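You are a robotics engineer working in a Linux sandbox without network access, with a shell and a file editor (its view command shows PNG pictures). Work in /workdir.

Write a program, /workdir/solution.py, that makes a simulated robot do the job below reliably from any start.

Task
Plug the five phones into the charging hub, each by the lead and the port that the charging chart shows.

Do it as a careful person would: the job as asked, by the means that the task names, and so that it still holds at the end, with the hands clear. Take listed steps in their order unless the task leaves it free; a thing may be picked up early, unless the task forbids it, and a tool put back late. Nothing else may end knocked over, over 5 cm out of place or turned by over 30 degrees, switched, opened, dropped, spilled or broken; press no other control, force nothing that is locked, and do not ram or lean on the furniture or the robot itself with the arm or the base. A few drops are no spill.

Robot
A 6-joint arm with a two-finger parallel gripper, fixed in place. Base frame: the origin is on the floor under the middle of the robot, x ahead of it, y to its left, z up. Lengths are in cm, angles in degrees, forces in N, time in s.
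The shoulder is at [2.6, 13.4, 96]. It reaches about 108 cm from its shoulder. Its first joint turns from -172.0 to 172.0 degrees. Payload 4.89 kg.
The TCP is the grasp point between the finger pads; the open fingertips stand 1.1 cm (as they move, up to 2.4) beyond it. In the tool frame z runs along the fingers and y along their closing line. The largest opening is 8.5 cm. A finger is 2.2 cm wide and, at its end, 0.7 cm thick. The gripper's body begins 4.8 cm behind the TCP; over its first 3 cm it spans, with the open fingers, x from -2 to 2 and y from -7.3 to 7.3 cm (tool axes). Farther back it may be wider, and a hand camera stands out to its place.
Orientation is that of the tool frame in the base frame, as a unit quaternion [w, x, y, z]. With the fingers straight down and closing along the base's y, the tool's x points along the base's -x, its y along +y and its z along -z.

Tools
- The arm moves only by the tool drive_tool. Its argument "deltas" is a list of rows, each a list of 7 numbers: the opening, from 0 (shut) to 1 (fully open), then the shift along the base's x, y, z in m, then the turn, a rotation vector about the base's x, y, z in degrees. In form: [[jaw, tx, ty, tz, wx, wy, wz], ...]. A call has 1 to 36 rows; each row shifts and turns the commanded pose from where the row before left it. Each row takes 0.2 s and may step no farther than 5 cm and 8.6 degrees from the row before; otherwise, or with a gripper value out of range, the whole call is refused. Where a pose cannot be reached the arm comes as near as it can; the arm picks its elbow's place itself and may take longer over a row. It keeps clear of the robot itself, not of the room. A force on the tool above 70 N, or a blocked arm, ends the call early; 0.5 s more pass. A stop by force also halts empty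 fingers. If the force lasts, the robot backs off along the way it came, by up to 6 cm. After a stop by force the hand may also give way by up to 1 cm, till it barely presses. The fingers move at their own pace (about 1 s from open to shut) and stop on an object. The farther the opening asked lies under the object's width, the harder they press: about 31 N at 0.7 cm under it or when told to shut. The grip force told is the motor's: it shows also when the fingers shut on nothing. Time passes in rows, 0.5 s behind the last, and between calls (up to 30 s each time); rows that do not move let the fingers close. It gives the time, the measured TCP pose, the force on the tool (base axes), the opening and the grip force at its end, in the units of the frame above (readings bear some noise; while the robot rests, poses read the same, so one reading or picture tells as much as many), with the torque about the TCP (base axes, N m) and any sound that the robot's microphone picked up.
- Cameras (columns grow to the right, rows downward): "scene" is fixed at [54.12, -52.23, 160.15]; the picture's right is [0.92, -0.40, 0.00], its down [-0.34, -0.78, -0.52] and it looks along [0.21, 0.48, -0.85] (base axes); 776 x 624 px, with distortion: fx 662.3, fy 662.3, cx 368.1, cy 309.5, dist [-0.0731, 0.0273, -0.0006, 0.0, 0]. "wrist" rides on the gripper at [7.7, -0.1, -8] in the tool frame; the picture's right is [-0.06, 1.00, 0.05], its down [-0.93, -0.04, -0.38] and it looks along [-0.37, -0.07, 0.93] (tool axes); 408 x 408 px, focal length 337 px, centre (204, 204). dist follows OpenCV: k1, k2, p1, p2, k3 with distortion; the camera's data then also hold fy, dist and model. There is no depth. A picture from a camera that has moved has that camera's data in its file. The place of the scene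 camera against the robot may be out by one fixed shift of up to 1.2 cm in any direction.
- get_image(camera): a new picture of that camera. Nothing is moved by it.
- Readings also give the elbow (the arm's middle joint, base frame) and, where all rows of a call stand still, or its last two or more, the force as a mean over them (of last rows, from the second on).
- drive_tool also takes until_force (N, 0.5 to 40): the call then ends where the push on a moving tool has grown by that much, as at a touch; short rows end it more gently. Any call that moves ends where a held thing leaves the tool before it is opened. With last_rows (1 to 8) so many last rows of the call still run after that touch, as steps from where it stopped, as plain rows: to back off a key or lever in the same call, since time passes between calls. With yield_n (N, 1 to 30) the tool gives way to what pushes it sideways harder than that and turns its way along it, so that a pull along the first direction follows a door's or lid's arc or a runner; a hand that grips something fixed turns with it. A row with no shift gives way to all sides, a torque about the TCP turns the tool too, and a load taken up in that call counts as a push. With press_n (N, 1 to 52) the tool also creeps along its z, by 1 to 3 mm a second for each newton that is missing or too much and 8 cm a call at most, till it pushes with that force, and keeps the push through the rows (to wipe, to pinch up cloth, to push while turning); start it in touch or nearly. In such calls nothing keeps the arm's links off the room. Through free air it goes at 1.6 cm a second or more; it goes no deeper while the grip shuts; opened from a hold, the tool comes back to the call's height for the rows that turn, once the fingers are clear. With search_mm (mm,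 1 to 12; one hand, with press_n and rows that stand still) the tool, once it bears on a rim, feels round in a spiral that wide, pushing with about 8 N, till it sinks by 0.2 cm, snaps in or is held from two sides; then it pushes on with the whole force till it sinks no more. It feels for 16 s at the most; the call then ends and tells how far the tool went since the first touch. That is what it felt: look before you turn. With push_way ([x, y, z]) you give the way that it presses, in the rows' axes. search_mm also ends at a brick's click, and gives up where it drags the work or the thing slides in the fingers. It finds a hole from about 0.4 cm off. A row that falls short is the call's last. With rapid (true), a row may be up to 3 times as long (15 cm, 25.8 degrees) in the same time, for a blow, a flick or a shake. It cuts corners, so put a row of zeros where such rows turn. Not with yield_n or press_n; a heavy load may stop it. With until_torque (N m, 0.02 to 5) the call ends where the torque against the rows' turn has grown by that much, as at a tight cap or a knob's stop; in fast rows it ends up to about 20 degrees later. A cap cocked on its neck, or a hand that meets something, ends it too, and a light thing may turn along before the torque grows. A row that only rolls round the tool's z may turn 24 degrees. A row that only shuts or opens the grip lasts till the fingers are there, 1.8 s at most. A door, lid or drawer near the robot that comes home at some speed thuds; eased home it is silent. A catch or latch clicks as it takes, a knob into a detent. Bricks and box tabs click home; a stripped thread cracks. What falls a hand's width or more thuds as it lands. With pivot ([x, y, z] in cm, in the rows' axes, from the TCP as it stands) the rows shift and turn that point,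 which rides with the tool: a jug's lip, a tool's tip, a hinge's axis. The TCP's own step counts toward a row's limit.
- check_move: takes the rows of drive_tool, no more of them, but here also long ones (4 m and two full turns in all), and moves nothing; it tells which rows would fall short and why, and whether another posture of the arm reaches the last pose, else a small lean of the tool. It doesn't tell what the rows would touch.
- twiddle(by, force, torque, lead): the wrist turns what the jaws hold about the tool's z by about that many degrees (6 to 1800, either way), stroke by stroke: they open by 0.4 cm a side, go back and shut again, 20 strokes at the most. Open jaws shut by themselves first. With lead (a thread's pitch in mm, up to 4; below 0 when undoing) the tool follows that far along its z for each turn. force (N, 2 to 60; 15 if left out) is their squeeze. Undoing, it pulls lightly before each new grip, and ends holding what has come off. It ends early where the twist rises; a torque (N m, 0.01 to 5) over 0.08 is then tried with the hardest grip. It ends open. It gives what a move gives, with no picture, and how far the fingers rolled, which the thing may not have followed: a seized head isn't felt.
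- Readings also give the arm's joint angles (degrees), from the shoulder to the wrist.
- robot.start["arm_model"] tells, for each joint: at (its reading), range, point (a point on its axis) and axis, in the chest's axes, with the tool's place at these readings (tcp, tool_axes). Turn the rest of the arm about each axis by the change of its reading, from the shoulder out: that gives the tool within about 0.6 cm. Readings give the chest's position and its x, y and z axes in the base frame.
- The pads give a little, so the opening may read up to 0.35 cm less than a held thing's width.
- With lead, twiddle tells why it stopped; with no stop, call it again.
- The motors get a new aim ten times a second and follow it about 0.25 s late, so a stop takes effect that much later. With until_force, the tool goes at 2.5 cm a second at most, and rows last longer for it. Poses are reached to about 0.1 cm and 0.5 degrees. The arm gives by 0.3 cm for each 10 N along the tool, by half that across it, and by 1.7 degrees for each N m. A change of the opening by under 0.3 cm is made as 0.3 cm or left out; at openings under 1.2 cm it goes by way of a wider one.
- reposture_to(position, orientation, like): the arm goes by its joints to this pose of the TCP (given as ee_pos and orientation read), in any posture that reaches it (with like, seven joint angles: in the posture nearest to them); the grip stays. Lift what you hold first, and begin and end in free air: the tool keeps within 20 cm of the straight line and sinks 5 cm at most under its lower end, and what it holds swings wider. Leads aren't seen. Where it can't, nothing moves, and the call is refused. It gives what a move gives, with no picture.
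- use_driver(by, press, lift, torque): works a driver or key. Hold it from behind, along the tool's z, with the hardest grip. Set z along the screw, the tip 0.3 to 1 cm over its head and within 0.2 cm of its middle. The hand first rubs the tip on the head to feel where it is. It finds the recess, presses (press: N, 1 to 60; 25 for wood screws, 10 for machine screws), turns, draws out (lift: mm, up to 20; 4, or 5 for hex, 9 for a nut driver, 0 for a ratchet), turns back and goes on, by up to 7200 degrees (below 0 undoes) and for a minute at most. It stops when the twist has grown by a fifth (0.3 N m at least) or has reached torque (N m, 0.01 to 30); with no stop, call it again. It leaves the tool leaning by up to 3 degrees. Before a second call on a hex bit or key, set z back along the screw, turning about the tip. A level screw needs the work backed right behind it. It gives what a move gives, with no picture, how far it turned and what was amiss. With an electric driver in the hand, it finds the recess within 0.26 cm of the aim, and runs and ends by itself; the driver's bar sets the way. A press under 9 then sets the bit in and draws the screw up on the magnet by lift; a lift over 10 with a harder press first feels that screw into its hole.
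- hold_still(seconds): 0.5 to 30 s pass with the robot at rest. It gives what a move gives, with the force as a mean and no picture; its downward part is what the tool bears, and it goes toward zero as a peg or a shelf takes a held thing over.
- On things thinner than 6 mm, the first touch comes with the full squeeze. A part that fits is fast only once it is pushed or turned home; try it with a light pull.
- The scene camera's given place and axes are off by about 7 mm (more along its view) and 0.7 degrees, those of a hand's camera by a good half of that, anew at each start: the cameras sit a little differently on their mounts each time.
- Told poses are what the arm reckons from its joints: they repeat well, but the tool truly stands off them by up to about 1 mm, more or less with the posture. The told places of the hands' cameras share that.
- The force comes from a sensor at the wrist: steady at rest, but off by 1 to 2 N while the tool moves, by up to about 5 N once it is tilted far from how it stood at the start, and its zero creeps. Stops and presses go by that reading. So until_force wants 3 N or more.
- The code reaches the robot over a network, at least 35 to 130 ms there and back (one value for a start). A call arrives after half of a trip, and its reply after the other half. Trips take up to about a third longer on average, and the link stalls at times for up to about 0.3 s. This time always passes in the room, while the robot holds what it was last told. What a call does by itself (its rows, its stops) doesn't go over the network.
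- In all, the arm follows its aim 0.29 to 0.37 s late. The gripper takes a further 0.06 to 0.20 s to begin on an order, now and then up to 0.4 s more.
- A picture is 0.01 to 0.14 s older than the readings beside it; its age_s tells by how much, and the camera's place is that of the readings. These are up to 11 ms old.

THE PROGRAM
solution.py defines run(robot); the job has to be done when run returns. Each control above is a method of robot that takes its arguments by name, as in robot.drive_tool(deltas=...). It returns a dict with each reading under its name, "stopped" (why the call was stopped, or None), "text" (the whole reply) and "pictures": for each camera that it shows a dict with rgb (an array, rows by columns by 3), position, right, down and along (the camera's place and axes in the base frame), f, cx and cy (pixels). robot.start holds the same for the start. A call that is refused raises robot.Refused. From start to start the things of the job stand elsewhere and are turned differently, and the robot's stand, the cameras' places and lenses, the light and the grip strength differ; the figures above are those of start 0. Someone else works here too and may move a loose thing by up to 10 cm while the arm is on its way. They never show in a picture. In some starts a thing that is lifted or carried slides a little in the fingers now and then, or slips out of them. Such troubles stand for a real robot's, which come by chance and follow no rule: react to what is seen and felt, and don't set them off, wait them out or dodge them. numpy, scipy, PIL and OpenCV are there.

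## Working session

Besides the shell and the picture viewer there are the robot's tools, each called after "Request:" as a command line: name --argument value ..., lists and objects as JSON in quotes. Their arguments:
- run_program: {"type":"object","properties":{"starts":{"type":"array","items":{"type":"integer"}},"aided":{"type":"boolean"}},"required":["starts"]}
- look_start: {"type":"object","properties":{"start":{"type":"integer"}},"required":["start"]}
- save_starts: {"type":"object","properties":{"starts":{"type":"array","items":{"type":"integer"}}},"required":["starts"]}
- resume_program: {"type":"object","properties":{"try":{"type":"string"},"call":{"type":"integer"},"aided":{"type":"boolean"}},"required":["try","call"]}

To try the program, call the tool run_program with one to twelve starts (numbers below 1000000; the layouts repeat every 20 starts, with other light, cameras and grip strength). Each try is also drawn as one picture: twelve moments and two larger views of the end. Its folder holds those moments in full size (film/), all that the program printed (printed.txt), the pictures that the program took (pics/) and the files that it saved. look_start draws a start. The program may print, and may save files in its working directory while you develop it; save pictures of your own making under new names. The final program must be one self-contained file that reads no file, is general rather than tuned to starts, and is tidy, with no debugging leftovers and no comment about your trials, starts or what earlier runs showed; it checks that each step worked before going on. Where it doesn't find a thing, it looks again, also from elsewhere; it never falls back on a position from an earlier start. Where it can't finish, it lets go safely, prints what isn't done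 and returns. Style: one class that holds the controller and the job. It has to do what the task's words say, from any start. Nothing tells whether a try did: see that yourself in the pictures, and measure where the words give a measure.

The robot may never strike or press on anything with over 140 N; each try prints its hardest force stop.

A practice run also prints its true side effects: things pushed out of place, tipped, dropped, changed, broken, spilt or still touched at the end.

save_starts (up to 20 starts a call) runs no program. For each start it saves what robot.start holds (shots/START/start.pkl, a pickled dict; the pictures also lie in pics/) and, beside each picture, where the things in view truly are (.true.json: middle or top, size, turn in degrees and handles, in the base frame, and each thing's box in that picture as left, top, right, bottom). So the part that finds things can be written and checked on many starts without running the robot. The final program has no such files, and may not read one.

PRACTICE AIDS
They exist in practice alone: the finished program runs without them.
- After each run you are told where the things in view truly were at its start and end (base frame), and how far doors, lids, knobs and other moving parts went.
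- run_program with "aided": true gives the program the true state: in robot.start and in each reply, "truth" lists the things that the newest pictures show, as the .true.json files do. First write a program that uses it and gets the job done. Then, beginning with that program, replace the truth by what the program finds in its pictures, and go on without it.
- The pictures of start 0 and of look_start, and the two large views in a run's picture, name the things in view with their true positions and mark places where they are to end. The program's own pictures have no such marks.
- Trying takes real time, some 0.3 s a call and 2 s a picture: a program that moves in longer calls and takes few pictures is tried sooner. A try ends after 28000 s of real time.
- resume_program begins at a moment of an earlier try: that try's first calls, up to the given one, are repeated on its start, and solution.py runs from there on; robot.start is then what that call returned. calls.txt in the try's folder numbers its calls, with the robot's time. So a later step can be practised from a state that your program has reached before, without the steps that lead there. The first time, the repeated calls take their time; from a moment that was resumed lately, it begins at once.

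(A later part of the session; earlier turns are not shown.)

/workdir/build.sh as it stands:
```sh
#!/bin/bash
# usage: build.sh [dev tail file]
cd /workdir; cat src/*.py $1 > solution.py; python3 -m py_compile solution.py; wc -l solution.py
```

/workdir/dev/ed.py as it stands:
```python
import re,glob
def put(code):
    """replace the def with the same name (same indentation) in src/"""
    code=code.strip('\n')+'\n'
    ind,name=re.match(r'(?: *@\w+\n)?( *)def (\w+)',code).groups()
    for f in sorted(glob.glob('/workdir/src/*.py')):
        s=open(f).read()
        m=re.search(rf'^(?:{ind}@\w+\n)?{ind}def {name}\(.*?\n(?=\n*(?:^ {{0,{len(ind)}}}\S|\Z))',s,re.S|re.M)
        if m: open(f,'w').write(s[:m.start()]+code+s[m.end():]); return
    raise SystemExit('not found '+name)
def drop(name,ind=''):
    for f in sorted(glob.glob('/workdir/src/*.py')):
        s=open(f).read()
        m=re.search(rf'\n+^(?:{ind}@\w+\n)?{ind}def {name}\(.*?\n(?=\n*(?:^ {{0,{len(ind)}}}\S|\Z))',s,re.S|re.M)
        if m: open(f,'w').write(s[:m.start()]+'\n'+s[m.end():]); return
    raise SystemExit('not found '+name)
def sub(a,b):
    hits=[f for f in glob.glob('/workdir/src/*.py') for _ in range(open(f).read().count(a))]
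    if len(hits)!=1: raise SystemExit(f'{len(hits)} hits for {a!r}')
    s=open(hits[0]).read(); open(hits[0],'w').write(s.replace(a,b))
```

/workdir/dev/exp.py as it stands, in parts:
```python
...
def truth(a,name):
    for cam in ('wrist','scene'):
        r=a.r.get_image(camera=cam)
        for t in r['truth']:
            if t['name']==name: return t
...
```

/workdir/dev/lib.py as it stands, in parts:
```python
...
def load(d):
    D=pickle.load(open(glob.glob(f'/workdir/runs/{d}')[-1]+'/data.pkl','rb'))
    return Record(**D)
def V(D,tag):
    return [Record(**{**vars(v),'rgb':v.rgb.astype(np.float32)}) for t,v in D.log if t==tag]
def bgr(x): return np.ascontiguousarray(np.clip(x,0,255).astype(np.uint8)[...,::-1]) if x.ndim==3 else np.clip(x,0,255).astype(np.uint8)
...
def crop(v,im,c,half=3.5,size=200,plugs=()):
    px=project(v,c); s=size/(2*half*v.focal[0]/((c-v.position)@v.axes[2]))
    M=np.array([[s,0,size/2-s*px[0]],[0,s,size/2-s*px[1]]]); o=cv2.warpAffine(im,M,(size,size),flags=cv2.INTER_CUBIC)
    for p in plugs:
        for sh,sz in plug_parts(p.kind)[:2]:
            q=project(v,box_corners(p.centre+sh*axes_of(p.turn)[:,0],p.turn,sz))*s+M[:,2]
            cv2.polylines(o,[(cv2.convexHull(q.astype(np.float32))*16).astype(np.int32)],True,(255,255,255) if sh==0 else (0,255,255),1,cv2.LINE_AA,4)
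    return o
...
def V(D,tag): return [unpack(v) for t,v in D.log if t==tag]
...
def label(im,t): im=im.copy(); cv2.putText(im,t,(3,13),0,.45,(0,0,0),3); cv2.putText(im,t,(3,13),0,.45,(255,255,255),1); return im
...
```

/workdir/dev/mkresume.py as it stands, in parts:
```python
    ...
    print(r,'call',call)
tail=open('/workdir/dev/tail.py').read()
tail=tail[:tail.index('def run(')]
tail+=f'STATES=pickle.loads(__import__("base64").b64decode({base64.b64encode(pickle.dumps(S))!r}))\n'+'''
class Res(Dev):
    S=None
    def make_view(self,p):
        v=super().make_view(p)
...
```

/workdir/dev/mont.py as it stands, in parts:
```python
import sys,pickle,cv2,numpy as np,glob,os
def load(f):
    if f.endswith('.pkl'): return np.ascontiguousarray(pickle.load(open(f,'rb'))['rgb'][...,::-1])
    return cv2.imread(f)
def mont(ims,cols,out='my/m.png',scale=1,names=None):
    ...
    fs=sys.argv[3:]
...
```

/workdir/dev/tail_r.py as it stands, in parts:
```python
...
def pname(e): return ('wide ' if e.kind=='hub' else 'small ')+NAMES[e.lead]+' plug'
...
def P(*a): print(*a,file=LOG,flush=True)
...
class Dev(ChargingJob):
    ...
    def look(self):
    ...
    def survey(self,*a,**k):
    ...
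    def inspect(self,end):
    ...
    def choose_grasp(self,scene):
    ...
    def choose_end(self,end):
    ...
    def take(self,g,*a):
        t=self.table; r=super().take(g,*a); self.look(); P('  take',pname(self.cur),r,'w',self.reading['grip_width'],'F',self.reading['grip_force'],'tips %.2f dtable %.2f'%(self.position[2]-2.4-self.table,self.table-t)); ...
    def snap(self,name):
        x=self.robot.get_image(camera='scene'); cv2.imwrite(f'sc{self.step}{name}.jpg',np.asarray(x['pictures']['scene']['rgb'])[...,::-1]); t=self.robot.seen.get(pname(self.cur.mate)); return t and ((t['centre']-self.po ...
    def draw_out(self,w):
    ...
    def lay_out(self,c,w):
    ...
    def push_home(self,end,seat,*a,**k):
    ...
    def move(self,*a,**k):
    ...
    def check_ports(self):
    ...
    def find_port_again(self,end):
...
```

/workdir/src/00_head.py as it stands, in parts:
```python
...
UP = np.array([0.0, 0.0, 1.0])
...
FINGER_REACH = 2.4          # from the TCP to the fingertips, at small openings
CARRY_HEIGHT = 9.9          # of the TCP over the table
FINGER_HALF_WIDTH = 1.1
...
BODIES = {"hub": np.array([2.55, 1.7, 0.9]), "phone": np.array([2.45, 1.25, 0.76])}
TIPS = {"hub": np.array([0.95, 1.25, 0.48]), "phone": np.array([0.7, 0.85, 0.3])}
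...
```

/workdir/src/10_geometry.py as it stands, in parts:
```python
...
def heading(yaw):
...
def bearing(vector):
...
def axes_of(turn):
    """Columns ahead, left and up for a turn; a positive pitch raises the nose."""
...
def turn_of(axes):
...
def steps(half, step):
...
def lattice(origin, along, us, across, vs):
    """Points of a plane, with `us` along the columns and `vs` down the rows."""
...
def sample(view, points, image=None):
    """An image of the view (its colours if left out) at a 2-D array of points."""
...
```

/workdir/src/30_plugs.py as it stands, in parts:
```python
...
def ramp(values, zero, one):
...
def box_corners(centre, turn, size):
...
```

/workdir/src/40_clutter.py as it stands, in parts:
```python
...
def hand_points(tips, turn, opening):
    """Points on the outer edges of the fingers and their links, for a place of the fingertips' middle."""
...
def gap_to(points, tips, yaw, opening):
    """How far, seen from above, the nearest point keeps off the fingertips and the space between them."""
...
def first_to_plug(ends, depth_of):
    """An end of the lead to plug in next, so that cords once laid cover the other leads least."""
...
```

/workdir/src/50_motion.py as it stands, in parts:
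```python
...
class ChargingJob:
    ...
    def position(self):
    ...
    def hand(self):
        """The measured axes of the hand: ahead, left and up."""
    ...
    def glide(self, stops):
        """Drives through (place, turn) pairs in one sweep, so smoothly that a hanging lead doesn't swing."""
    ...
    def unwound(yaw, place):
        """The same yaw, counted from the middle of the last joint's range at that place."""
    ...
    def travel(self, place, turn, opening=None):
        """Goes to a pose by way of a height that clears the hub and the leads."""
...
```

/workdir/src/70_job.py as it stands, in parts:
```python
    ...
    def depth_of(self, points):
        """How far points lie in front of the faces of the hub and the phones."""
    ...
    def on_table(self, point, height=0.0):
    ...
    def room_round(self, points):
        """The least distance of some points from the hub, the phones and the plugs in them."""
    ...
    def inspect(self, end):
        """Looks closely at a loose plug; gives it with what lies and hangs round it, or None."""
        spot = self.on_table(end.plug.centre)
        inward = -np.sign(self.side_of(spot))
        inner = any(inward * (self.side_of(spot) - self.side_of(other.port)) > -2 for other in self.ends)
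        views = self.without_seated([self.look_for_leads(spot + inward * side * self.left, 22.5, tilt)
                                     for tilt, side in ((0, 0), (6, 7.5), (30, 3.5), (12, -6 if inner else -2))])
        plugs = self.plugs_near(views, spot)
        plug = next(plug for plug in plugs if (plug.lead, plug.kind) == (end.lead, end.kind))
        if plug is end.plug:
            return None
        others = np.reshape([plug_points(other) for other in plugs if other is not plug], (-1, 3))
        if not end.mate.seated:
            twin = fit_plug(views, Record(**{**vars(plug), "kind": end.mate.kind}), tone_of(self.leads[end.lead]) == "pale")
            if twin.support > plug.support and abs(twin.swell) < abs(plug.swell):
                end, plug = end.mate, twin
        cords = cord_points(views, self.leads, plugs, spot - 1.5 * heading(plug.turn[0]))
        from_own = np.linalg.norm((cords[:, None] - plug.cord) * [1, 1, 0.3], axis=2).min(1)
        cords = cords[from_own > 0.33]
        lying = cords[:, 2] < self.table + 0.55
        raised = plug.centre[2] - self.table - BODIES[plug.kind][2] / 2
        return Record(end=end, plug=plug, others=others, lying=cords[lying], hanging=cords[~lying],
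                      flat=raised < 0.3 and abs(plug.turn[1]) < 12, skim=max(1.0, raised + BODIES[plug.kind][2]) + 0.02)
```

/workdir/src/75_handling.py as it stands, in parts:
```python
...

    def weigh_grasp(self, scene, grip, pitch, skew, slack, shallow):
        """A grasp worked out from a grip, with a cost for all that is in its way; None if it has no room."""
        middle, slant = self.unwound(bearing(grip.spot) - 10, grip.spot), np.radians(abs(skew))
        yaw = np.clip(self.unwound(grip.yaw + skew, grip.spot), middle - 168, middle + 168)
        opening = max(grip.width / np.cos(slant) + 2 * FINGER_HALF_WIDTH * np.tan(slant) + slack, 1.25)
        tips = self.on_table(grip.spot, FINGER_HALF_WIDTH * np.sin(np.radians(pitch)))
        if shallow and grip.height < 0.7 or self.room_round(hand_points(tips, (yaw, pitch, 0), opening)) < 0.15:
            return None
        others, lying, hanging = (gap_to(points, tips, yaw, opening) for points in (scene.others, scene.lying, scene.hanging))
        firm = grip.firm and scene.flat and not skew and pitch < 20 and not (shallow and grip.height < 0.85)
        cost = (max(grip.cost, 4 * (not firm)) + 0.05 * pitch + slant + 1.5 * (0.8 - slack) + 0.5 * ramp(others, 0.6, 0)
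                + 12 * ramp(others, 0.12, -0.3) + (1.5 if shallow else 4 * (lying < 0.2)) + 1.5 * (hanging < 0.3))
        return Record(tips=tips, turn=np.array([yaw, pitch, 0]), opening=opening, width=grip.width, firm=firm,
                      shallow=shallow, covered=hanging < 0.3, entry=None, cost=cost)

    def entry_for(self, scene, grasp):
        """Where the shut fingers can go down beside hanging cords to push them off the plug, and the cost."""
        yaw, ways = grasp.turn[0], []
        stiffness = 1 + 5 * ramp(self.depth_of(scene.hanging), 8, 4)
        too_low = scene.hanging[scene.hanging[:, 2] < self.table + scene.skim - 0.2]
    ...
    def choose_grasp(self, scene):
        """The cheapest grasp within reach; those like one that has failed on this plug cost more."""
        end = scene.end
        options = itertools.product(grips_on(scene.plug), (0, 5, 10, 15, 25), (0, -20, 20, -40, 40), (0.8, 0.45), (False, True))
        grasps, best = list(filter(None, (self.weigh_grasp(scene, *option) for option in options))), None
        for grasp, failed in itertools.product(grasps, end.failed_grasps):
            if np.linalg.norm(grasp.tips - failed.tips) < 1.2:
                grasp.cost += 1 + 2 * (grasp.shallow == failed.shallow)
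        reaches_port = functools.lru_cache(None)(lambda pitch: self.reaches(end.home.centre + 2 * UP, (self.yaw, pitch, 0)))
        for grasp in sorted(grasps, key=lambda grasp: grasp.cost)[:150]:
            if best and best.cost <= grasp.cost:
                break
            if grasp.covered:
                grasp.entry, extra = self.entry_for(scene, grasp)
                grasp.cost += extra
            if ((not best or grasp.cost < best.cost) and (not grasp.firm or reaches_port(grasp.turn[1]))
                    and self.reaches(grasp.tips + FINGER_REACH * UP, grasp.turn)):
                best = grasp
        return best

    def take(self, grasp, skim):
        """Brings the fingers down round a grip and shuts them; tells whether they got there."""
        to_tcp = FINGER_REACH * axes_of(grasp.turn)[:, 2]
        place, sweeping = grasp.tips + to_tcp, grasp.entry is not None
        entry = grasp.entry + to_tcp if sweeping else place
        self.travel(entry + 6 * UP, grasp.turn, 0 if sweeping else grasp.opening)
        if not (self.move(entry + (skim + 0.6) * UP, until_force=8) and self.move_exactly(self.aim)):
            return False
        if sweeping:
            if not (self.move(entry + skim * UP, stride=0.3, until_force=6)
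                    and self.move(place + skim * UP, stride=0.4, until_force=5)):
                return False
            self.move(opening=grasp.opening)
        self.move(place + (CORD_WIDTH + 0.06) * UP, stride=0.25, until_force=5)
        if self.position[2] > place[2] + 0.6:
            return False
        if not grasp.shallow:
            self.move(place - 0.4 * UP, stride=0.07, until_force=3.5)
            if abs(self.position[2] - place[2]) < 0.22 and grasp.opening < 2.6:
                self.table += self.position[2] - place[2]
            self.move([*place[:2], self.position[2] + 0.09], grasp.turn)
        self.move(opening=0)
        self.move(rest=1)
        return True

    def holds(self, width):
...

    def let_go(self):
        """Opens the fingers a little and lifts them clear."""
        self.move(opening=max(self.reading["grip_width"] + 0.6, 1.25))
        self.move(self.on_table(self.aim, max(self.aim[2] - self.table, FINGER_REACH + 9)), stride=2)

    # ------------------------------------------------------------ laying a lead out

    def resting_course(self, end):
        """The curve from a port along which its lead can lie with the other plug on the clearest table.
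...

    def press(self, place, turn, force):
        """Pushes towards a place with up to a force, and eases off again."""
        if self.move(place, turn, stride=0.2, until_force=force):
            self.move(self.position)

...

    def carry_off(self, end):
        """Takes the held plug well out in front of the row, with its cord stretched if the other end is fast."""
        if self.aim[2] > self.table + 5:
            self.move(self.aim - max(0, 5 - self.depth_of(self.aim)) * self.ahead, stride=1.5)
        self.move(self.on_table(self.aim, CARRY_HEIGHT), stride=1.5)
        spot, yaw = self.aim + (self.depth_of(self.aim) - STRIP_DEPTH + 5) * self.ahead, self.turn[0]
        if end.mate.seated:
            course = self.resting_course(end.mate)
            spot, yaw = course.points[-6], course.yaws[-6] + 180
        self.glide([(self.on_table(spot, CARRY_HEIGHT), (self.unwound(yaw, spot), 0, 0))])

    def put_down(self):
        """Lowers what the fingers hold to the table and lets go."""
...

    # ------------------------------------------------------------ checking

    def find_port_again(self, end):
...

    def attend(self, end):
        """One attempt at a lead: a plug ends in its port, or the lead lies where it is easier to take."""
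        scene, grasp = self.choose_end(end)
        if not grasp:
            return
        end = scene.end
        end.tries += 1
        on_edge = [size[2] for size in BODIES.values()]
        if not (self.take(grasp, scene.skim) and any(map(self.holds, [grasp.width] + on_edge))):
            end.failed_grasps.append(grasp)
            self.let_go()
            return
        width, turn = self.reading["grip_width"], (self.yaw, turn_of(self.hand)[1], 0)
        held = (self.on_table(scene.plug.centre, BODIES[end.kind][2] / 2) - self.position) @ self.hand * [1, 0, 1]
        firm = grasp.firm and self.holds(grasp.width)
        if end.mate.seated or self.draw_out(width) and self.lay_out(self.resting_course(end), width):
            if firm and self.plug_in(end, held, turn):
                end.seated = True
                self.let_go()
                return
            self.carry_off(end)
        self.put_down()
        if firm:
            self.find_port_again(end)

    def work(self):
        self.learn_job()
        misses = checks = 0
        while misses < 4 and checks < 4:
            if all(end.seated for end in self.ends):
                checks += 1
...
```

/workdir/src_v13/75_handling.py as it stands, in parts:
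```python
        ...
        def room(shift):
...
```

View /workdir/my/m.png

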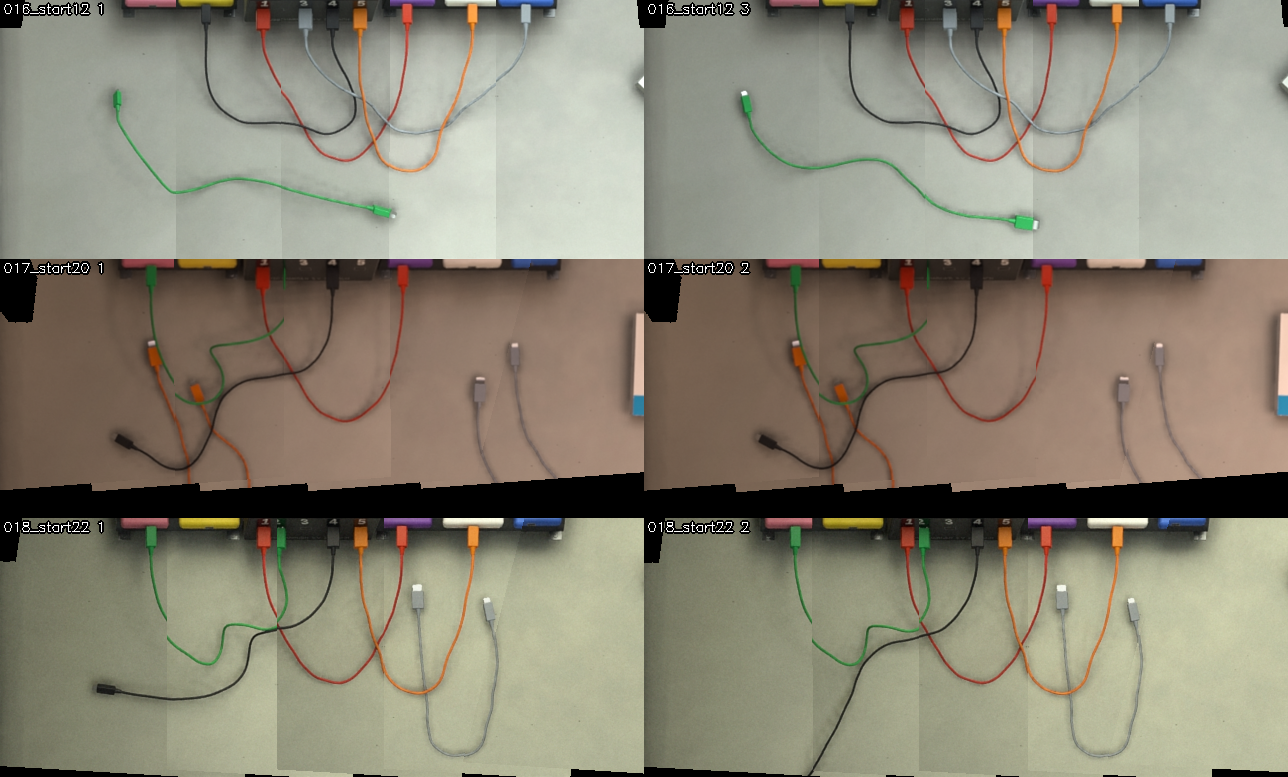

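```bash
cd /workdir && cat > /tmp/e.py <<'EOF'
import sys; sys.path.insert(0,'/workdir/dev')
from ed import *
drop('flatten','    ')
EOF
python3 /tmp/e.py; cat > dev/hv.py <<'EOF'
from lib import *
ims=[]
for a in sys.argv[1:]:
    r,st=a.split(':'); D=load(r)
    for s in st.split(','):
        vs=V(D,'hand'+s)
        for v in vs[:2]:
            ims.append(label(crop(v,bgr(255*(v.rgb/255)**.7),v.tcp+v.hand@[0,0,-2],3.2,300),f'{r[4:]} {s} w{v.width}'))
mont(ims,5,scale=1)
EOF
python3 dev/hv.py 015_start22:81,91,101,131 015_start12:91,102,121,141,161 015_start20:81 015_start24:111 015_start13:41
```

```text
(no output)
```

View /workdir/my/m.png

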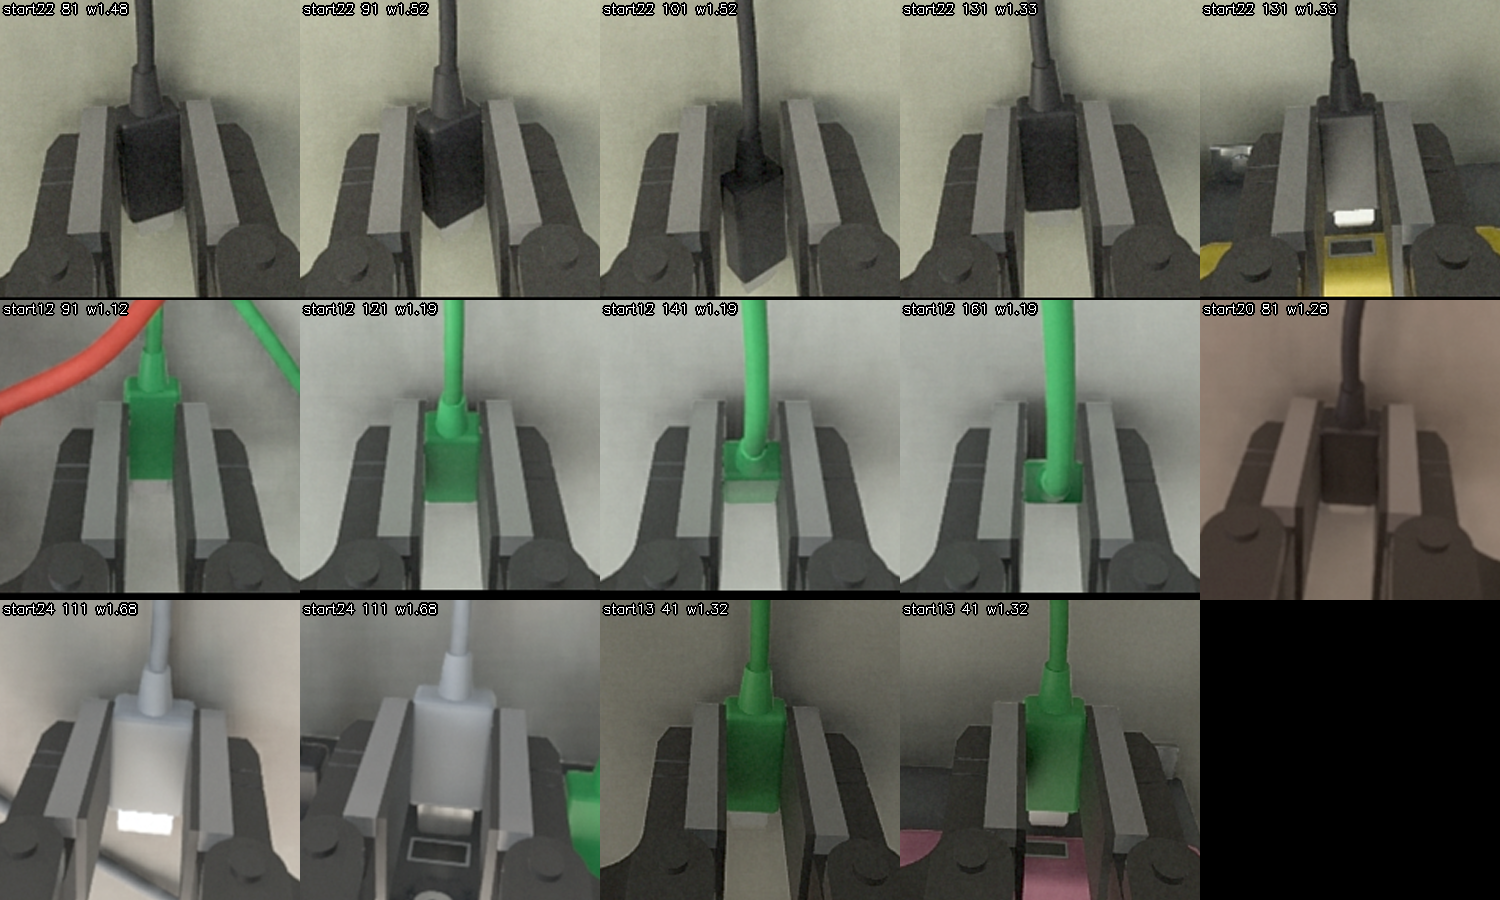

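```bash
cd /workdir && cat > /tmp/s.py <<'EOF'
import re,glob,numpy as np
R=[]
for f in sorted(glob.glob('runs/01[345]_*/log.txt')):
    L=open(f).read().splitlines()
    for a,b in zip(L,L[1:]):
        m=re.match(r'  fit z (\S+) \[(.*?)\] sup (\S+) sw (\S+) \(array\(\[(.*?)\]\), (\S+), (\d+)\)',b)
        if m:
            t=[float(x) for x in m[2].split()]; e=[float(x) for x in m[5].split(',')]
            if abs(e[0])<3 and abs(e[1])<3: R.append((a.split()[1],a.split()[2],float(m[1]),t[1],t[2],float(m[3]),e[2],int(m[7])-90,f[5:16],a.split()[0]))
for c in ['red','green','grey','black','orange']:
    r=[x for x in R if x[1]==c and abs(x[7])<3]
    print(c,len(r),'pitch',np.percentile([x[3] for x in r],[0,5,50,95,100]),'roll',np.percentile([x[4] for x in r],[0,5,50,95,100]),'dz',np.percentile([x[6] for x in r],[0,5,50,95,100]).round(2))
for x in R:
    if (abs(x[7])>=3 or abs(x[3])>6 or x[2]>.65) and x[8] not in ('015_start12','015_start20'): print(*x)
EOF
python3 /tmp/s.py
```

```text
red 40 pitch [-8.   -6.05 -2.    1.    2.  ] roll [-16.   -7.1   0.    7.    7. ] dz [-0.11 -0.06  0.02  0.1   0.15]
green 45 pitch [-6.  -4.  -1.   0.8  2. ] roll [-8.  -6.  -1.   4.8  7. ] dz [-0.08 -0.06  0.02  0.11  0.11]
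grey 38 pitch [-7.   -3.15 -1.    2.    4.  ] roll [-11.   -10.15  -1.     7.    10.  ] dz [-0.25 -0.18 -0.07  0.02  0.04]
black 47 pitch [-5. -4. -1.  2.  5.] roll [-8.  -5.  -1.   3.7 13. ] dz [-0.43 -0.39 -0.05  0.03  0.1 ]
orange 40 pitch [-7. -7. -2.  3.  5.] roll [-11.    -8.05  -1.     6.     7.  ] dz [-0.12 -0.09 -0.    0.09  0.12]
small red 0.74 0.0 -16.0 0.85 0.08 -1 014_start16 41
small red 0.61 2.0 -1.0 0.89 0.01 -5 014_start16 51
small red 0.5 -9.0 0.0 0.89 -0.01 -7 014_start16 61
small red 0.51 -5.0 1.0 0.9 -0.02 -4 014_start2/ 21
wide grey 0.55 -3.0 5.0 0.92 -0.09 -7 014_start2/ 71
wide orange 0.5 -7.0 -1.0 0.87 0.06 0 014_start2/ 91
wide black 0.9 -18.0 1.0 0.83 0.04 -18 014_start2/ 102
small black 0.48 -8.0 6.0 0.47 -0.39 -8 014_start3/ 41
small black 0.73 -8.0 11.0 0.56 -0.09 -8 014_start3/ 51
small black 0.63 -7.0 17.0 0.71 -0.12 -7 014_start3/ 61
small black 0.41 2.0 -5.0 0.76 -0.18 -6 014_start3/ 71
small black 0.42 3.0 -3.0 0.91 -0.07 -3 014_start3/ 81
wide red 0.45 -8.0 3.0 0.87 0.02 0 014_start3/ 91
wide red 0.79 -11.0 -0.0 0.87 -0.09 -7 014_start3/ 111
small red 0.52 -6.0 -7.0 0.93 0.01 -6 014_start5/ 41
small red 0.39 -6.0 1.0 0.91 -0.02 -3 014_start7/ 21
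small orange 0.55 -10.0 2.0 0.91 -0.05 -8 014_start7/ 92
wide orange 0.49 -1.0 7.0 0.87 0.0 -3 014_start8/ 41
wide red 0.46 -7.0 -0.0 0.9 0.07 0 015_start22 21
wide orange 0.49 -7.0 -2.0 0.9 0.06 -2 015_start23 71
small orange 0.74 -0.0 -1.0 0.91 -0.02 2 015_start24 41
small orange 0.71 -4.0 -2.0 0.91 -0.03 -1 015_start24 51
wide grey 0.33 -7.0 -1.0 0.59 -0.15 0 015_start26 71
wide grey 0.54 -2.0 4.0 0.94 0.0 -5 015_start26 91
wide orange 0.49 -7.0 -1.0 0.87 0.02 0 015_start26 101
wide black 0.58 -8.0 1.0 0.85 -0.02 -9 015_start29 41
```

```bash
cd /workdir && cat > dev/t6.py <<'EOF'
from lib import *
import collections
out=collections.defaultdict(list)
for r in sorted(glob.glob('/workdir/runs/01[45]_*')):
    r=r.split('/')[-1]; D=load(r)
    for ev in D.events:
        vs=V(D,f'hand{ev.step}')
        if not vs or not ev.scene or not ev.grasp or ev.grasp.height<.7: continue
        v=vs[0]; p=ev.scene.plug; size=BODIES[p.kind]
        if abs(v.width-size[1])>.4: continue
        middle=p.centre-((p.centre-v.tcp)@v.hand[:,1])*v.hand[:,1]; middle[2]=ev.table+size[2]+.1
        yaw=turn_of(v.hand)[0]
        def sharp(roll):
            a,l,u=axes_of((yaw,0,roll)).T
            top=sample(v,lattice(middle,a,np.arange(0.2,2.4,.04),l,steps(.33*size[1],.03))).mean(0)
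            return (np.diff(top,axis=0)**2).sum()
        roll=max(range(-50,51,2),key=sharp)
        out[ev.name].append(f'{v.width:.2f}:{roll}'+(f'({r[2:3]}/{r[9:]}:{ev.step})' if abs(roll)>4 else ''))
for k,x in sorted(out.items()): print(k,*sorted(x))
EOF
python3 dev/t6.py
```

```text
Traceback (most recent call last):
  File "/workdir/dev/t6.py", line 8, in <module>
    if not vs or not ev.scene or not ev.grasp or ev.grasp.height<.7: continue
                                                 ^^^^^^^^^^^^^^^
AttributeError: 'types.SimpleNamespace' object has no attribute 'height'
```

```bash
cd /workdir && sed -i 's/ev.grasp.height<.7/ev.grasp.width<1.2/' dev/t6.py && python3 dev/t6.py
```

```text
small black plug 1.19:0 1.20:0 1.21:0 1.23:0 1.23:0 1.24:-2 1.24:0 1.25:0 1.26:0 1.28:0 1.28:0 1.28:0 1.28:0 1.28:0 1.28:0 1.28:0 1.28:0 1.31:0 1.32:-4 1.32:0 1.33:-4 1.33:0 1.33:0 1.33:0 1.33:0 1.33:0 1.48:-18(5/22:81) 1.52:-32(5/22:91) 1.52:-34(5/22:101) 1.52:-36(5/22:111)
small green plug 1.12:0 1.19:-2 1.19:0 1.19:0 1.19:0 1.19:2 1.20:0 1.20:2 1.21:0 1.23:0 1.23:2 1.24:0 1.24:2 1.25:0 1.26:0 1.28:0 1.28:0 1.31:-2 1.32:0 1.32:2 1.33:-2 1.33:0 1.33:0 1.33:0 1.33:0
small grey plug 1.19:0 1.20:0 1.20:0 1.21:0 1.23:0 1.23:2 1.24:0 1.24:0 1.25:0 1.26:2 1.28:-2 1.31:0 1.32:0 1.32:0 1.33:0 1.33:0 1.33:0 1.33:2
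small orange plug 1.19:0 1.20:0 1.20:0 1.21:0 1.23:0 1.23:2 1.23:2 1.24:0 1.24:2 1.25:0 1.26:-2 1.28:-2 1.28:0 1.29:0 1.31:0 1.32:0 1.33:0 1.33:0 1.33:2
small red plug 1.19:0 1.20:0 1.20:2 1.21:0 1.23:0 1.24:0 1.24:0 1.25:-2 1.26:2 1.28:0 1.28:2 1.29:0 1.31:0 1.32:-2 1.32:-2 1.32:0 1.33:0 1.33:0 1.33:0 1.33:0 1.33:0 1.36:2
wide black plug 1.66:-2 1.67:0 1.67:0 1.68:-2 1.68:0 1.68:0 1.68:0 1.68:0 1.68:0 1.68:0 1.68:0 1.68:0 1.68:0 1.68:0 1.68:0 1.68:0 1.68:2 1.69:0 1.72:0
wide green plug 0.89:2 1.67:0 1.67:0 1.68:0 1.68:0 1.68:0 1.68:0 1.68:0 1.68:0 1.68:0 1.68:0 1.68:0 1.68:0 1.68:2 1.68:2 1.68:4 1.69:0 1.70:0 1.71:-2 1.72:0 1.72:0
wide grey plug 1.66:0 1.67:0 1.67:0 1.68:0 1.68:0 1.68:0 1.68:0 1.68:0 1.68:0 1.68:0 1.68:0 1.68:0 1.68:0 1.68:0 1.68:2 1.69:0 1.72:0 1.72:0 1.72:0 1.73:2
wide orange plug 1.33:-2 1.66:2 1.67:0 1.67:2 1.68:0 1.68:0 1.68:0 1.68:0 1.68:0 1.68:0 1.68:0 1.68:0 1.68:2 1.68:2 1.69:0 1.72:0 1.72:0 1.72:0
wide red plug 1.67:0 1.68:-4 1.68:0 1.68:0 1.68:0 1.68:0 1.68:0 1.68:0 1.68:0 1.68:0 1.68:0 1.68:0 1.68:0 1.68:0 1.68:2 1.69:0 1.70:2 1.72:0 1.72:0 1.72:0 1.72:2
```

```bash
cd /workdir && cp -r src src_v15 && cat > /tmp/e.py <<'EOF'
import sys; sys.path.insert(0,'/workdir/dev')
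from ed import *
sub('''                      flat=raised < 0.3 and abs(plug.turn[1]) < 12, skim=max(1.0, raised + BODIES[plug.kind][2]) + 0.02)''',
'''                      tilt=plug.turn[1] * ramp(abs(plug.turn[1]), 5, 10), raised=raised * ramp(raised, 0.12, 0.25),
                      skim=max(1.0, raised + BODIES[plug.kind][2]) + 0.02)''')
put('''
    def weigh_grasp(self, scene, grip, pitch, skew, slack, shallow):
        """A grasp worked out from a grip, with a cost for all that is in its way; None if it has no room."""
        middle, slant = self.unwound(bearing(grip.spot) - 10, grip.spot), np.radians(abs(skew))
        yaw = np.clip(self.unwound(grip.yaw + skew, grip.spot), middle - 168, middle + 168)
        opening = max(grip.width / np.cos(slant) + 2 * FINGER_HALF_WIDTH * np.tan(slant) + slack, 1.25)
        spot = grip.spot + 0.012 * min(scene.tilt, 0) * heading(grip.yaw)
        tips = self.on_table(spot, FINGER_HALF_WIDTH * np.sin(np.radians(pitch)))
        if shallow and grip.height < 0.7 or self.room_round(hand_points(tips, (yaw, pitch, 0), opening)) < 0.15:
            return None
        others, lying, hanging = (gap_to(points, tips, yaw, opening) for points in (scene.others, scene.lying, scene.hanging))
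        top = scene.raised + grip.height
        firm = (grip.firm and not skew and not (shallow and top < 0.85)
                and -6 < pitch - scene.tilt < 37 and pitch < 20 + max(scene.tilt, 0))
        cost = (max(grip.cost, 4 * (not firm)) + 0.05 * pitch + slant + 1.5 * (0.8 - slack) + 0.5 * ramp(others, 0.6, 0)
                + 12 * ramp(others, 0.12, -0.3) + (1.5 if shallow else 4 * (lying < 0.2)) + 1.5 * (hanging < 0.3))
        return Record(tips=tips, turn=np.array([yaw, pitch, 0]), opening=opening, width=grip.width, top=top, firm=firm,
                      shallow=shallow, covered=hanging < 0.3, entry=None, cost=cost)
''')
sub("reaches_port(grasp.turn[1]))","reaches_port(grasp.turn[1] - scene.tilt))")
sub('''        if self.position[2] > place[2] + 0.6:
            return False
''','''        if self.position[2] > place[2] + max(grasp.top - 0.26, 0.5):
            return False
''')
sub('''            self.move([*place[:2], self.position[2] + 0.09], grasp.turn)
''','''            self.move([*place[:2], self.position[2] + 0.09 * (self.position[2] < place[2] + 0.25)], grasp.turn)
''')
sub('''    def let_go(self):''','''    def roll_in_hand(self, scene):
        """How far the plug just taken is rolled about its axis, by the slant of its front edge in a picture."""
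        view, (_, width, height) = self.look(), BODIES[scene.end.kind]
        left = self.hand[:, 1]
        top = self.on_table(scene.plug.centre - (scene.plug.centre - self.position) @ left * left, scene.raised + height + 0.1)

        def sharpness(roll):
            ahead, left, _ = axes_of((self.turn[0], 0, roll)).T
            stripe = sample(view, lattice(top, ahead, np.arange(0.2, 2.4, 0.04), left, steps(width / 3, 0.03))).mean(0)
            return (np.diff(stripe, axis=0) ** 2).sum()

        return max(range(-50, 51, 2), key=sharpness)

    def let_go(self):''')
put('''
    def let_go(self):
        """Opens the fingers a little and draws them clear."""
        self.move(opening=max(self.reading["grip_width"] + 0.6, 1.25))
        self.move(self.aim + 2 * axes_of(self.turn * [1, 0, 1])[:, 2], stride=1)
        self.move(self.on_table(self.aim, max(self.aim[2] - self.table, FINGER_REACH + 9)), self.turn * [1, 1, 0], stride=2.5)
''')
sub('''    def press(self, place, turn, force):''','''    def seat_for(self, scene, roll):
        """The hand's pose that sets the plug just taken in its port; None if there is no room for it."""
        size, lying = BODIES[scene.end.kind], (turn_of(self.hand)[0], scene.tilt, roll)
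        height = max(size[2] / 2 + scene.raised, box_corners(0, lying, size)[:, 2].max())
        held = (self.on_table(scene.plug.centre, height) - self.position) @ self.hand * [1, 0, 1]
        hand = axes_of(scene.end.home.turn) @ axes_of(lying).T @ self.hand
        place, turn = scene.end.home.centre - hand @ held, turn_of(hand)
        fingers = hand_points(place - FINGER_REACH * hand[:, 2] - 0.35 * self.ahead, turn, self.reading["grip_width"] + 0.3)
        return (place, turn) if self.room_round(fingers) > 0 else None

    def press(self, place, turn, force):''')
put('''
    def plug_in(self, end, seat, turn):
        """Takes the plug in the fingers to its port and seats it."""
        width = self.reading["grip_width"]
        above = self.on_table(seat - (TIPS[end.kind][0] + 0.7 + end.slid) * self.ahead, CARRY_HEIGHT)
        if end.mate.seated:
            self.move(self.on_table(self.aim, CARRY_HEIGHT), stride=1.5)
        self.glide([(above - 7 * self.ahead, turn)] * end.mate.seated + [(above, turn)])
        if not self.holds(width):
            return False
        self.move([*above[:2], seat[2]], turn, until_force=8)
        return self.position[2] < seat[2] + 0.3 and self.push_home(end, seat, turn)
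''')
put('''
    def carry_off(self, end):
        """Takes the held plug well out in front of the row, to another spot at each try."""
        if self.aim[2] > self.table + 5:
            self.move(self.aim - max(0, 5 - self.depth_of(self.aim)) * self.ahead, stride=1.5)
        self.move(self.on_table(self.aim, CARRY_HEIGHT), stride=1.5)
        spot, yaw = self.aim + (self.depth_of(self.aim) - 14) * self.ahead, self.turn[0]
        if end.mate.seated:
            course, (short, veer) = self.resting_course(end.mate), ((6, 0), (4, 40), (10, -40))[(end.tries - 1) % 3]
            spot, yaw = course.points[-short], course.yaws[-short] + 180 + veer
        self.glide([(self.on_table(spot, CARRY_HEIGHT), (self.unwound(yaw, spot), 0, 0))])
''')
sub('''    # ------------------------------------------------------------ checking
''','''    def topple(self, roll):
        """Tips over the plug just put down, with the side of the shut fingers, so that it loses its roll."""
        way, over = np.sign(roll) * heading(self.turn[0] + 90), self.on_table(self.aim, FINGER_REACH + 1.0)
        self.travel(over - 2.7 * way + 3 * UP, self.turn, 0)
        if self.move(over - 2.7 * way, stride=0.3, until_force=4):
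            self.move(over + 0.8 * way, stride=0.2, until_force=4)
        self.let_go()

    # ------------------------------------------------------------ checking
''')
put('''
    def attend(self, end):
        """One attempt at a lead: a plug ends in its port, or the lead lies where it is easier to take."""
        scene, grasp = self.choose_end(end)
        if not grasp:
            return
        end = scene.end
        end.tries += 1
        taken, width, roll = self.take(grasp, scene.skim), self.reading["grip_width"], 0
        if not (taken and (self.holds(grasp.width) or 0.5 < width < 2.1)):
            end.failed_grasps.append(grasp)
            self.let_go()
            return
        if grasp.width == BODIES[end.kind][1] and width < grasp.width - 0.2:
            roll = 90 * (-1) ** end.tries
        elif grasp.width == BODIES[end.kind][1] and width > grasp.width + 0.04:
            roll = self.roll_in_hand(scene)
        seat = grasp.firm and abs(roll) < 42 and self.seat_for(scene, roll * (abs(roll) > 4))
        if end.mate.seated or self.draw_out(width) and self.lay_out(self.resting_course(end), width):
            if seat and self.plug_in(end, *seat):
                end.seated = True
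                self.let_go()
                return
            self.carry_off(end)
        self.put_down()
        if end.mate.seated and abs(roll) > 12:
            self.topple(roll)
        if seat:
            self.find_port_again(end)
''')
EOF
python3 /tmp/e.py
python3 - <<'EOF'
s=open('/workdir/dev/tail.py').read()
s=s.replace("    def snap(self,name):","""    def seat_for(self,scene,roll):
        r=super().seat_for(scene,roll)
        if roll or abs(scene.tilt)>2 or scene.raised>.1 or not r: P('  !!SEAT roll',roll,'tilt %.0f raised %.2f'%(scene.tilt,scene.raised),r and r[1])
        return r
    def topple(self,roll): P('  !!TOPPLE',roll); super().topple(roll)
    def snap(self,name):""")
open('/workdir/dev/tail.py','w').write(s)
EOF
cat > dev/b1.py <<'EOF'
def body(j):
    j.survey(); first=first_to_plug(j.ends,j.depth_of); j.sub=0
    if not first.mate.seated:
        end=j.ends[2]; j.ends[3].seated=True
        s=j.inspect(end); g=j.choose_grasp(s); j.cur=end; j.take(g,s.skim); j.move(j.aim+5*UP); j.put_down(); j.topple(-90); j.survey(); P(j.robot.truth[pname(end)]); j.ends[3].seated=False
        j.survey()
    for k in range(4):
        j.attend(first)
        if first.seated and first.mate.seated: break
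        j.survey()
    j.check_ports()
EOF
python3 dev/mkresume.py dev/b1.py 015_start12:10 015_start20:8 015_start22:11 015_start12:14 && ./build.sh dev/tail_r.py
```

```text
015_start12 call 644
015_start20 call 546
015_start22 call 653
015_start12 call 882
1501 solution.py
```

Request:
resume_program --try "015_start12" --call 644 --aided true

```text
start 12: the program ran to its end; ended at 1116 s after 236 calls; force stops 0; side effects: none; picture: runs/019_start12/film.png
truly, at the start (base frame, cm): red lead middle [62.2, 11.8, 73.3]; wide red plug middle [74.7, 9.2, 73.3], turned -153.0 degrees; small red plug middle [72.0, 7.5, 73.3], turned -89.0 degrees; green lead middle [61.4, 19.9, 73.2]; wide green plug middle [75.3, 26.7, 73.3], turned -77.0 degrees; small green plug middle [71.7, 18.5, 73.3], turned -75.0 degrees; grey lead middle [74.1, -16.4, 73.1]; wide grey plug middle [85.6, -20.4, 73.3], turned -149.0 degrees; small grey plug middle [84.4, -24.0, 73.3], turned -105.0 degrees; black lead middle [73.8, -5.4, 73.1]; wide black plug middle [84.6, -7.3, 73.3], turned -145.0 degrees; small black plug middle [85.9, -12.2, 73.3], turned -110.0 degrees; orange lead middle [65.8, 34.2, 73.1]; wide orange plug middle [76.5, 36.5, 73.3], turned -102.0 degrees; small orange plug middle [79.8, 34.2, 73.3], turned -73.0 degrees; charger middle [69.2, -47.3, 73.7], turned -93.0 degrees
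truly, at the end (base frame, cm): red lead middle [73.8, 6.7, 74.4]; wide red plug middle [83.3, 19.6, 77.1], turned -83.0 degrees; small red plug middle [86.4, -1.8, 77.0], turned -83.0 degrees; green lead middle [71.4, 24.4, 74.5]; wide green plug middle [83.7, 16.2, 77.1], turned 97.0 degrees; small green plug middle [82.0, 35.3, 77.0], turned 97.0 degrees; grey lead middle [76.9, -4.1, 74.8]; wide grey plug middle [84.1, 12.7, 77.1], turned -83.0 degrees; small grey plug middle [88.4, -18.4, 77.1], turned -84.0 degrees; black lead middle [73.9, 15.1, 74.4]; wide black plug middle [84.5, 9.2, 77.1], turned -83.0 degrees; small black plug middle [83.0, 27.0, 77.1], turned -83.0 degrees; orange lead middle [74.2, -3.1, 74.8]; wide orange plug middle [84.9, 5.7, 77.1], turned -83.0 degrees; small orange plug middle [87.4, -10.1, 77.1], turned -83.0 degrees; pink phone middle [90.5, 36.3, 77.1], turned -83.0 degrees
```

Request:
resume_program --try "015_start20" --call 546 --aided true

```text
start 20: the program ran to its end; ended at 779 s after 92 calls; force stops 0; side effects: none; picture: runs/020_start20/film.png
truly, at the start (base frame, cm): red lead middle [71.3, -3.7, 72.8]; wide red plug middle [86.7, -1.5, 73.0], turned -112.0 degrees; small red plug middle [80.0, -8.6, 73.0], turned -75.0 degrees; green lead middle [74.2, 9.9, 73.0]; wide green plug middle [83.9, 13.0, 73.0], turned -100.0 degrees; small green plug middle [87.7, 12.3, 73.0], turned -60.0 degrees; grey lead middle [63.8, -34.5, 72.8]; wide grey plug middle [73.3, -29.1, 73.0], turned -95.0 degrees; small grey plug middle [78.3, -34.3, 73.0], turned -90.0 degrees; black lead middle [66.2, -17.5, 72.8]; wide black plug middle [79.9, -16.4, 73.0], turned -119.0 degrees; small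 black plug middle [75.6, -27.3, 73.0], turned -94.0 degrees; orange lead middle [64.8, 10.4, 72.8]; wide orange plug middle [79.1, 17.2, 73.0], turned -80.0 degrees; small orange plug middle [73.5, 11.5, 73.0], turned -70.0 degrees
truly, at the end (base frame, cm): red lead middle [77.1, -8.9, 74.3]; wide red plug middle [88.5, 2.2, 76.8], turned -91.0 degrees; small red plug middle [88.4, -19.0, 77.0], turned -92.0 degrees; green lead middle [79.2, 9.7, 75.8]; wide green plug middle [88.5, -1.3, 76.8], turned -91.0 degrees; small green plug middle [88.9, 18.1, 77.0], turned 89.0 degrees; grey lead middle [63.8, -34.5, 72.8]; wide grey plug middle [73.3, -29.1, 73.0], turned -93.0 degrees; small grey plug middle [78.3, -34.3, 73.0], turned -90.0 degrees; black lead middle [78.4, 3.3, 75.0]; wide black plug middle [88.4, -8.3, 76.8], turned -91.0 degrees; small black plug middle [88.8, 9.3, 77.0], turned -91.0 degrees; orange lead middle [64.9, 10.3, 72.8]; wide orange plug middle [79.1, 17.2, 73.0], turned -80.0 degrees; small orange plug middle [73.7, 11.2, 73.0], turned -69.0 degrees; pink phone middle [97.9, 18.0, 77.0], turned -91.0 degrees
```

Request:
resume_program --try "015_start22" --call 653 --aided true

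```text
start 22: the program ran to its end; ended at 1015 s after 146 calls; force stops 0; side effects: none; picture: runs/021_start22/film.png
truly, at the start (base frame, cm): red lead middle [64.9, -14.5, 73.4]; wide red plug middle [77.8, -11.6, 73.6], turned -92.0 degrees; small red plug middle [77.5, -18.2, 73.6], turned -92.0 degrees; green lead middle [58.2, -12.3, 73.5]; wide green plug middle [65.5, -0.7, 73.6], turned -68.0 degrees; small green plug middle [65.8, -5.2, 73.6], turned -6.0 degrees; grey lead middle [61.5, -32.4, 73.4]; wide grey plug middle [74.9, -26.2, 73.6], turned -86.0 degrees; small grey plug middle [73.2, -37.1, 73.6], turned -78.0 degrees; black lead middle [55.8, -23.0, 73.4]; wide black plug middle [67.4, -16.7, 73.6], turned -82.0 degrees; small black plug middle [67.7, -20.8, 73.6], turned -52.0 degrees; orange lead middle [66.9, 14.8, 73.4]; wide orange plug middle [80.7, 8.9, 73.6], turned -115.0 degrees; small orange plug middle [70.9, 3.3, 73.6], turned -144.0 degrees
truly, at the end (base frame, cm): red lead middle [70.6, -14.9, 74.7]; wide red plug middle [82.0, -4.2, 77.3], turned -89.0 degrees; small red plug middle [82.1, -25.1, 77.7], turned -90.0 degrees; green lead middle [71.5, 1.6, 76.5]; wide green plug middle [81.9, -7.7, 77.4], turned -89.0 degrees; small green plug middle [81.6, 11.9, 77.7], turned 91.0 degrees; grey lead middle [61.5, -32.6, 73.4]; wide grey plug middle [74.9, -26.9, 73.6], turned -87.0 degrees; small grey plug middle [73.2, -37.1, 73.6], turned -78.0 degrees; black lead middle [71.1, -3.8, 75.7]; wide black plug middle [82.1, -14.7, 77.4], turned -89.0 degrees; small black plug middle [81.7, 2.8, 77.7], turned -89.0 degrees; orange lead middle [70.1, -26.3, 75.1]; wide orange plug middle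 [82.2, -18.2, 77.3], turned -88.0 degrees; small orange plug middle [82.2, -34.2, 77.7], turned -90.0 degrees; pink phone middle [90.9, 12.0, 77.7], turned -89.0 degrees
```

Request:
resume_program --try "015_start12" --call 882 --aided true

```text
start 12: the program ran to its end; ended at 1263 s after 99 calls; force stops 0; side effects: none; picture: runs/022_start12/film.png
truly, at the start (base frame, cm): red lead middle [62.2, 11.8, 73.3]; wide red plug middle [74.7, 9.2, 73.3], turned -153.0 degrees; small red plug middle [72.0, 7.5, 73.3], turned -89.0 degrees; green lead middle [61.4, 19.9, 73.2]; wide green plug middle [75.3, 26.7, 73.3], turned -77.0 degrees; small green plug middle [71.7, 18.5, 73.3], turned -75.0 degrees; grey lead middle [74.1, -16.4, 73.1]; wide grey plug middle [85.6, -20.4, 73.3], turned -149.0 degrees; small grey plug middle [84.4, -24.0, 73.3], turned -105.0 degrees; black lead middle [73.8, -5.4, 73.1]; wide black plug middle [84.6, -7.3, 73.3], turned -145.0 degrees; small black plug middle [85.9, -12.2, 73.3], turned -110.0 degrees; orange lead middle [65.8, 34.2, 73.1]; wide orange plug middle [76.5, 36.5, 73.3], turned -102.0 degrees; small orange plug middle [79.8, 34.2, 73.3], turned -73.0 degrees; charger middle [69.2, -47.3, 73.7], turned -93.0 degrees
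truly, at the end (base frame, cm): red lead middle [73.7, 6.7, 74.4]; wide red plug middle [83.3, 19.6, 77.1], turned -83.0 degrees; small red plug middle [86.4, -1.8, 77.0], turned -83.0 degrees; green lead middle [73.0, 26.4, 76.0]; wide green plug middle [83.7, 16.2, 77.1], turned -83.0 degrees; small green plug middle [82.0, 35.3, 77.1], turned 97.0 degrees; grey lead middle [76.9, -4.1, 74.8]; wide grey plug middle [84.1, 12.7, 77.1], turned -83.0 degrees; small grey plug middle [88.4, -18.4, 77.1], turned -84.0 degrees; black lead middle [73.9, 15.1, 74.4]; wide black plug middle [84.5, 9.2, 77.1], turned -83.0 degrees; small black plug middle [83.0, 27.0, 77.1], turned -83.0 degrees; orange lead middle [74.2, -3.1, 74.8]; wide orange plug middle [84.9, 5.7, 77.1], turned -83.0 degrees; small orange plug middle [87.4, -10.1, 77.1], turned -83.0 degrees; pink phone middle [90.5, 36.3, 77.1], turned -83.0 degrees
```

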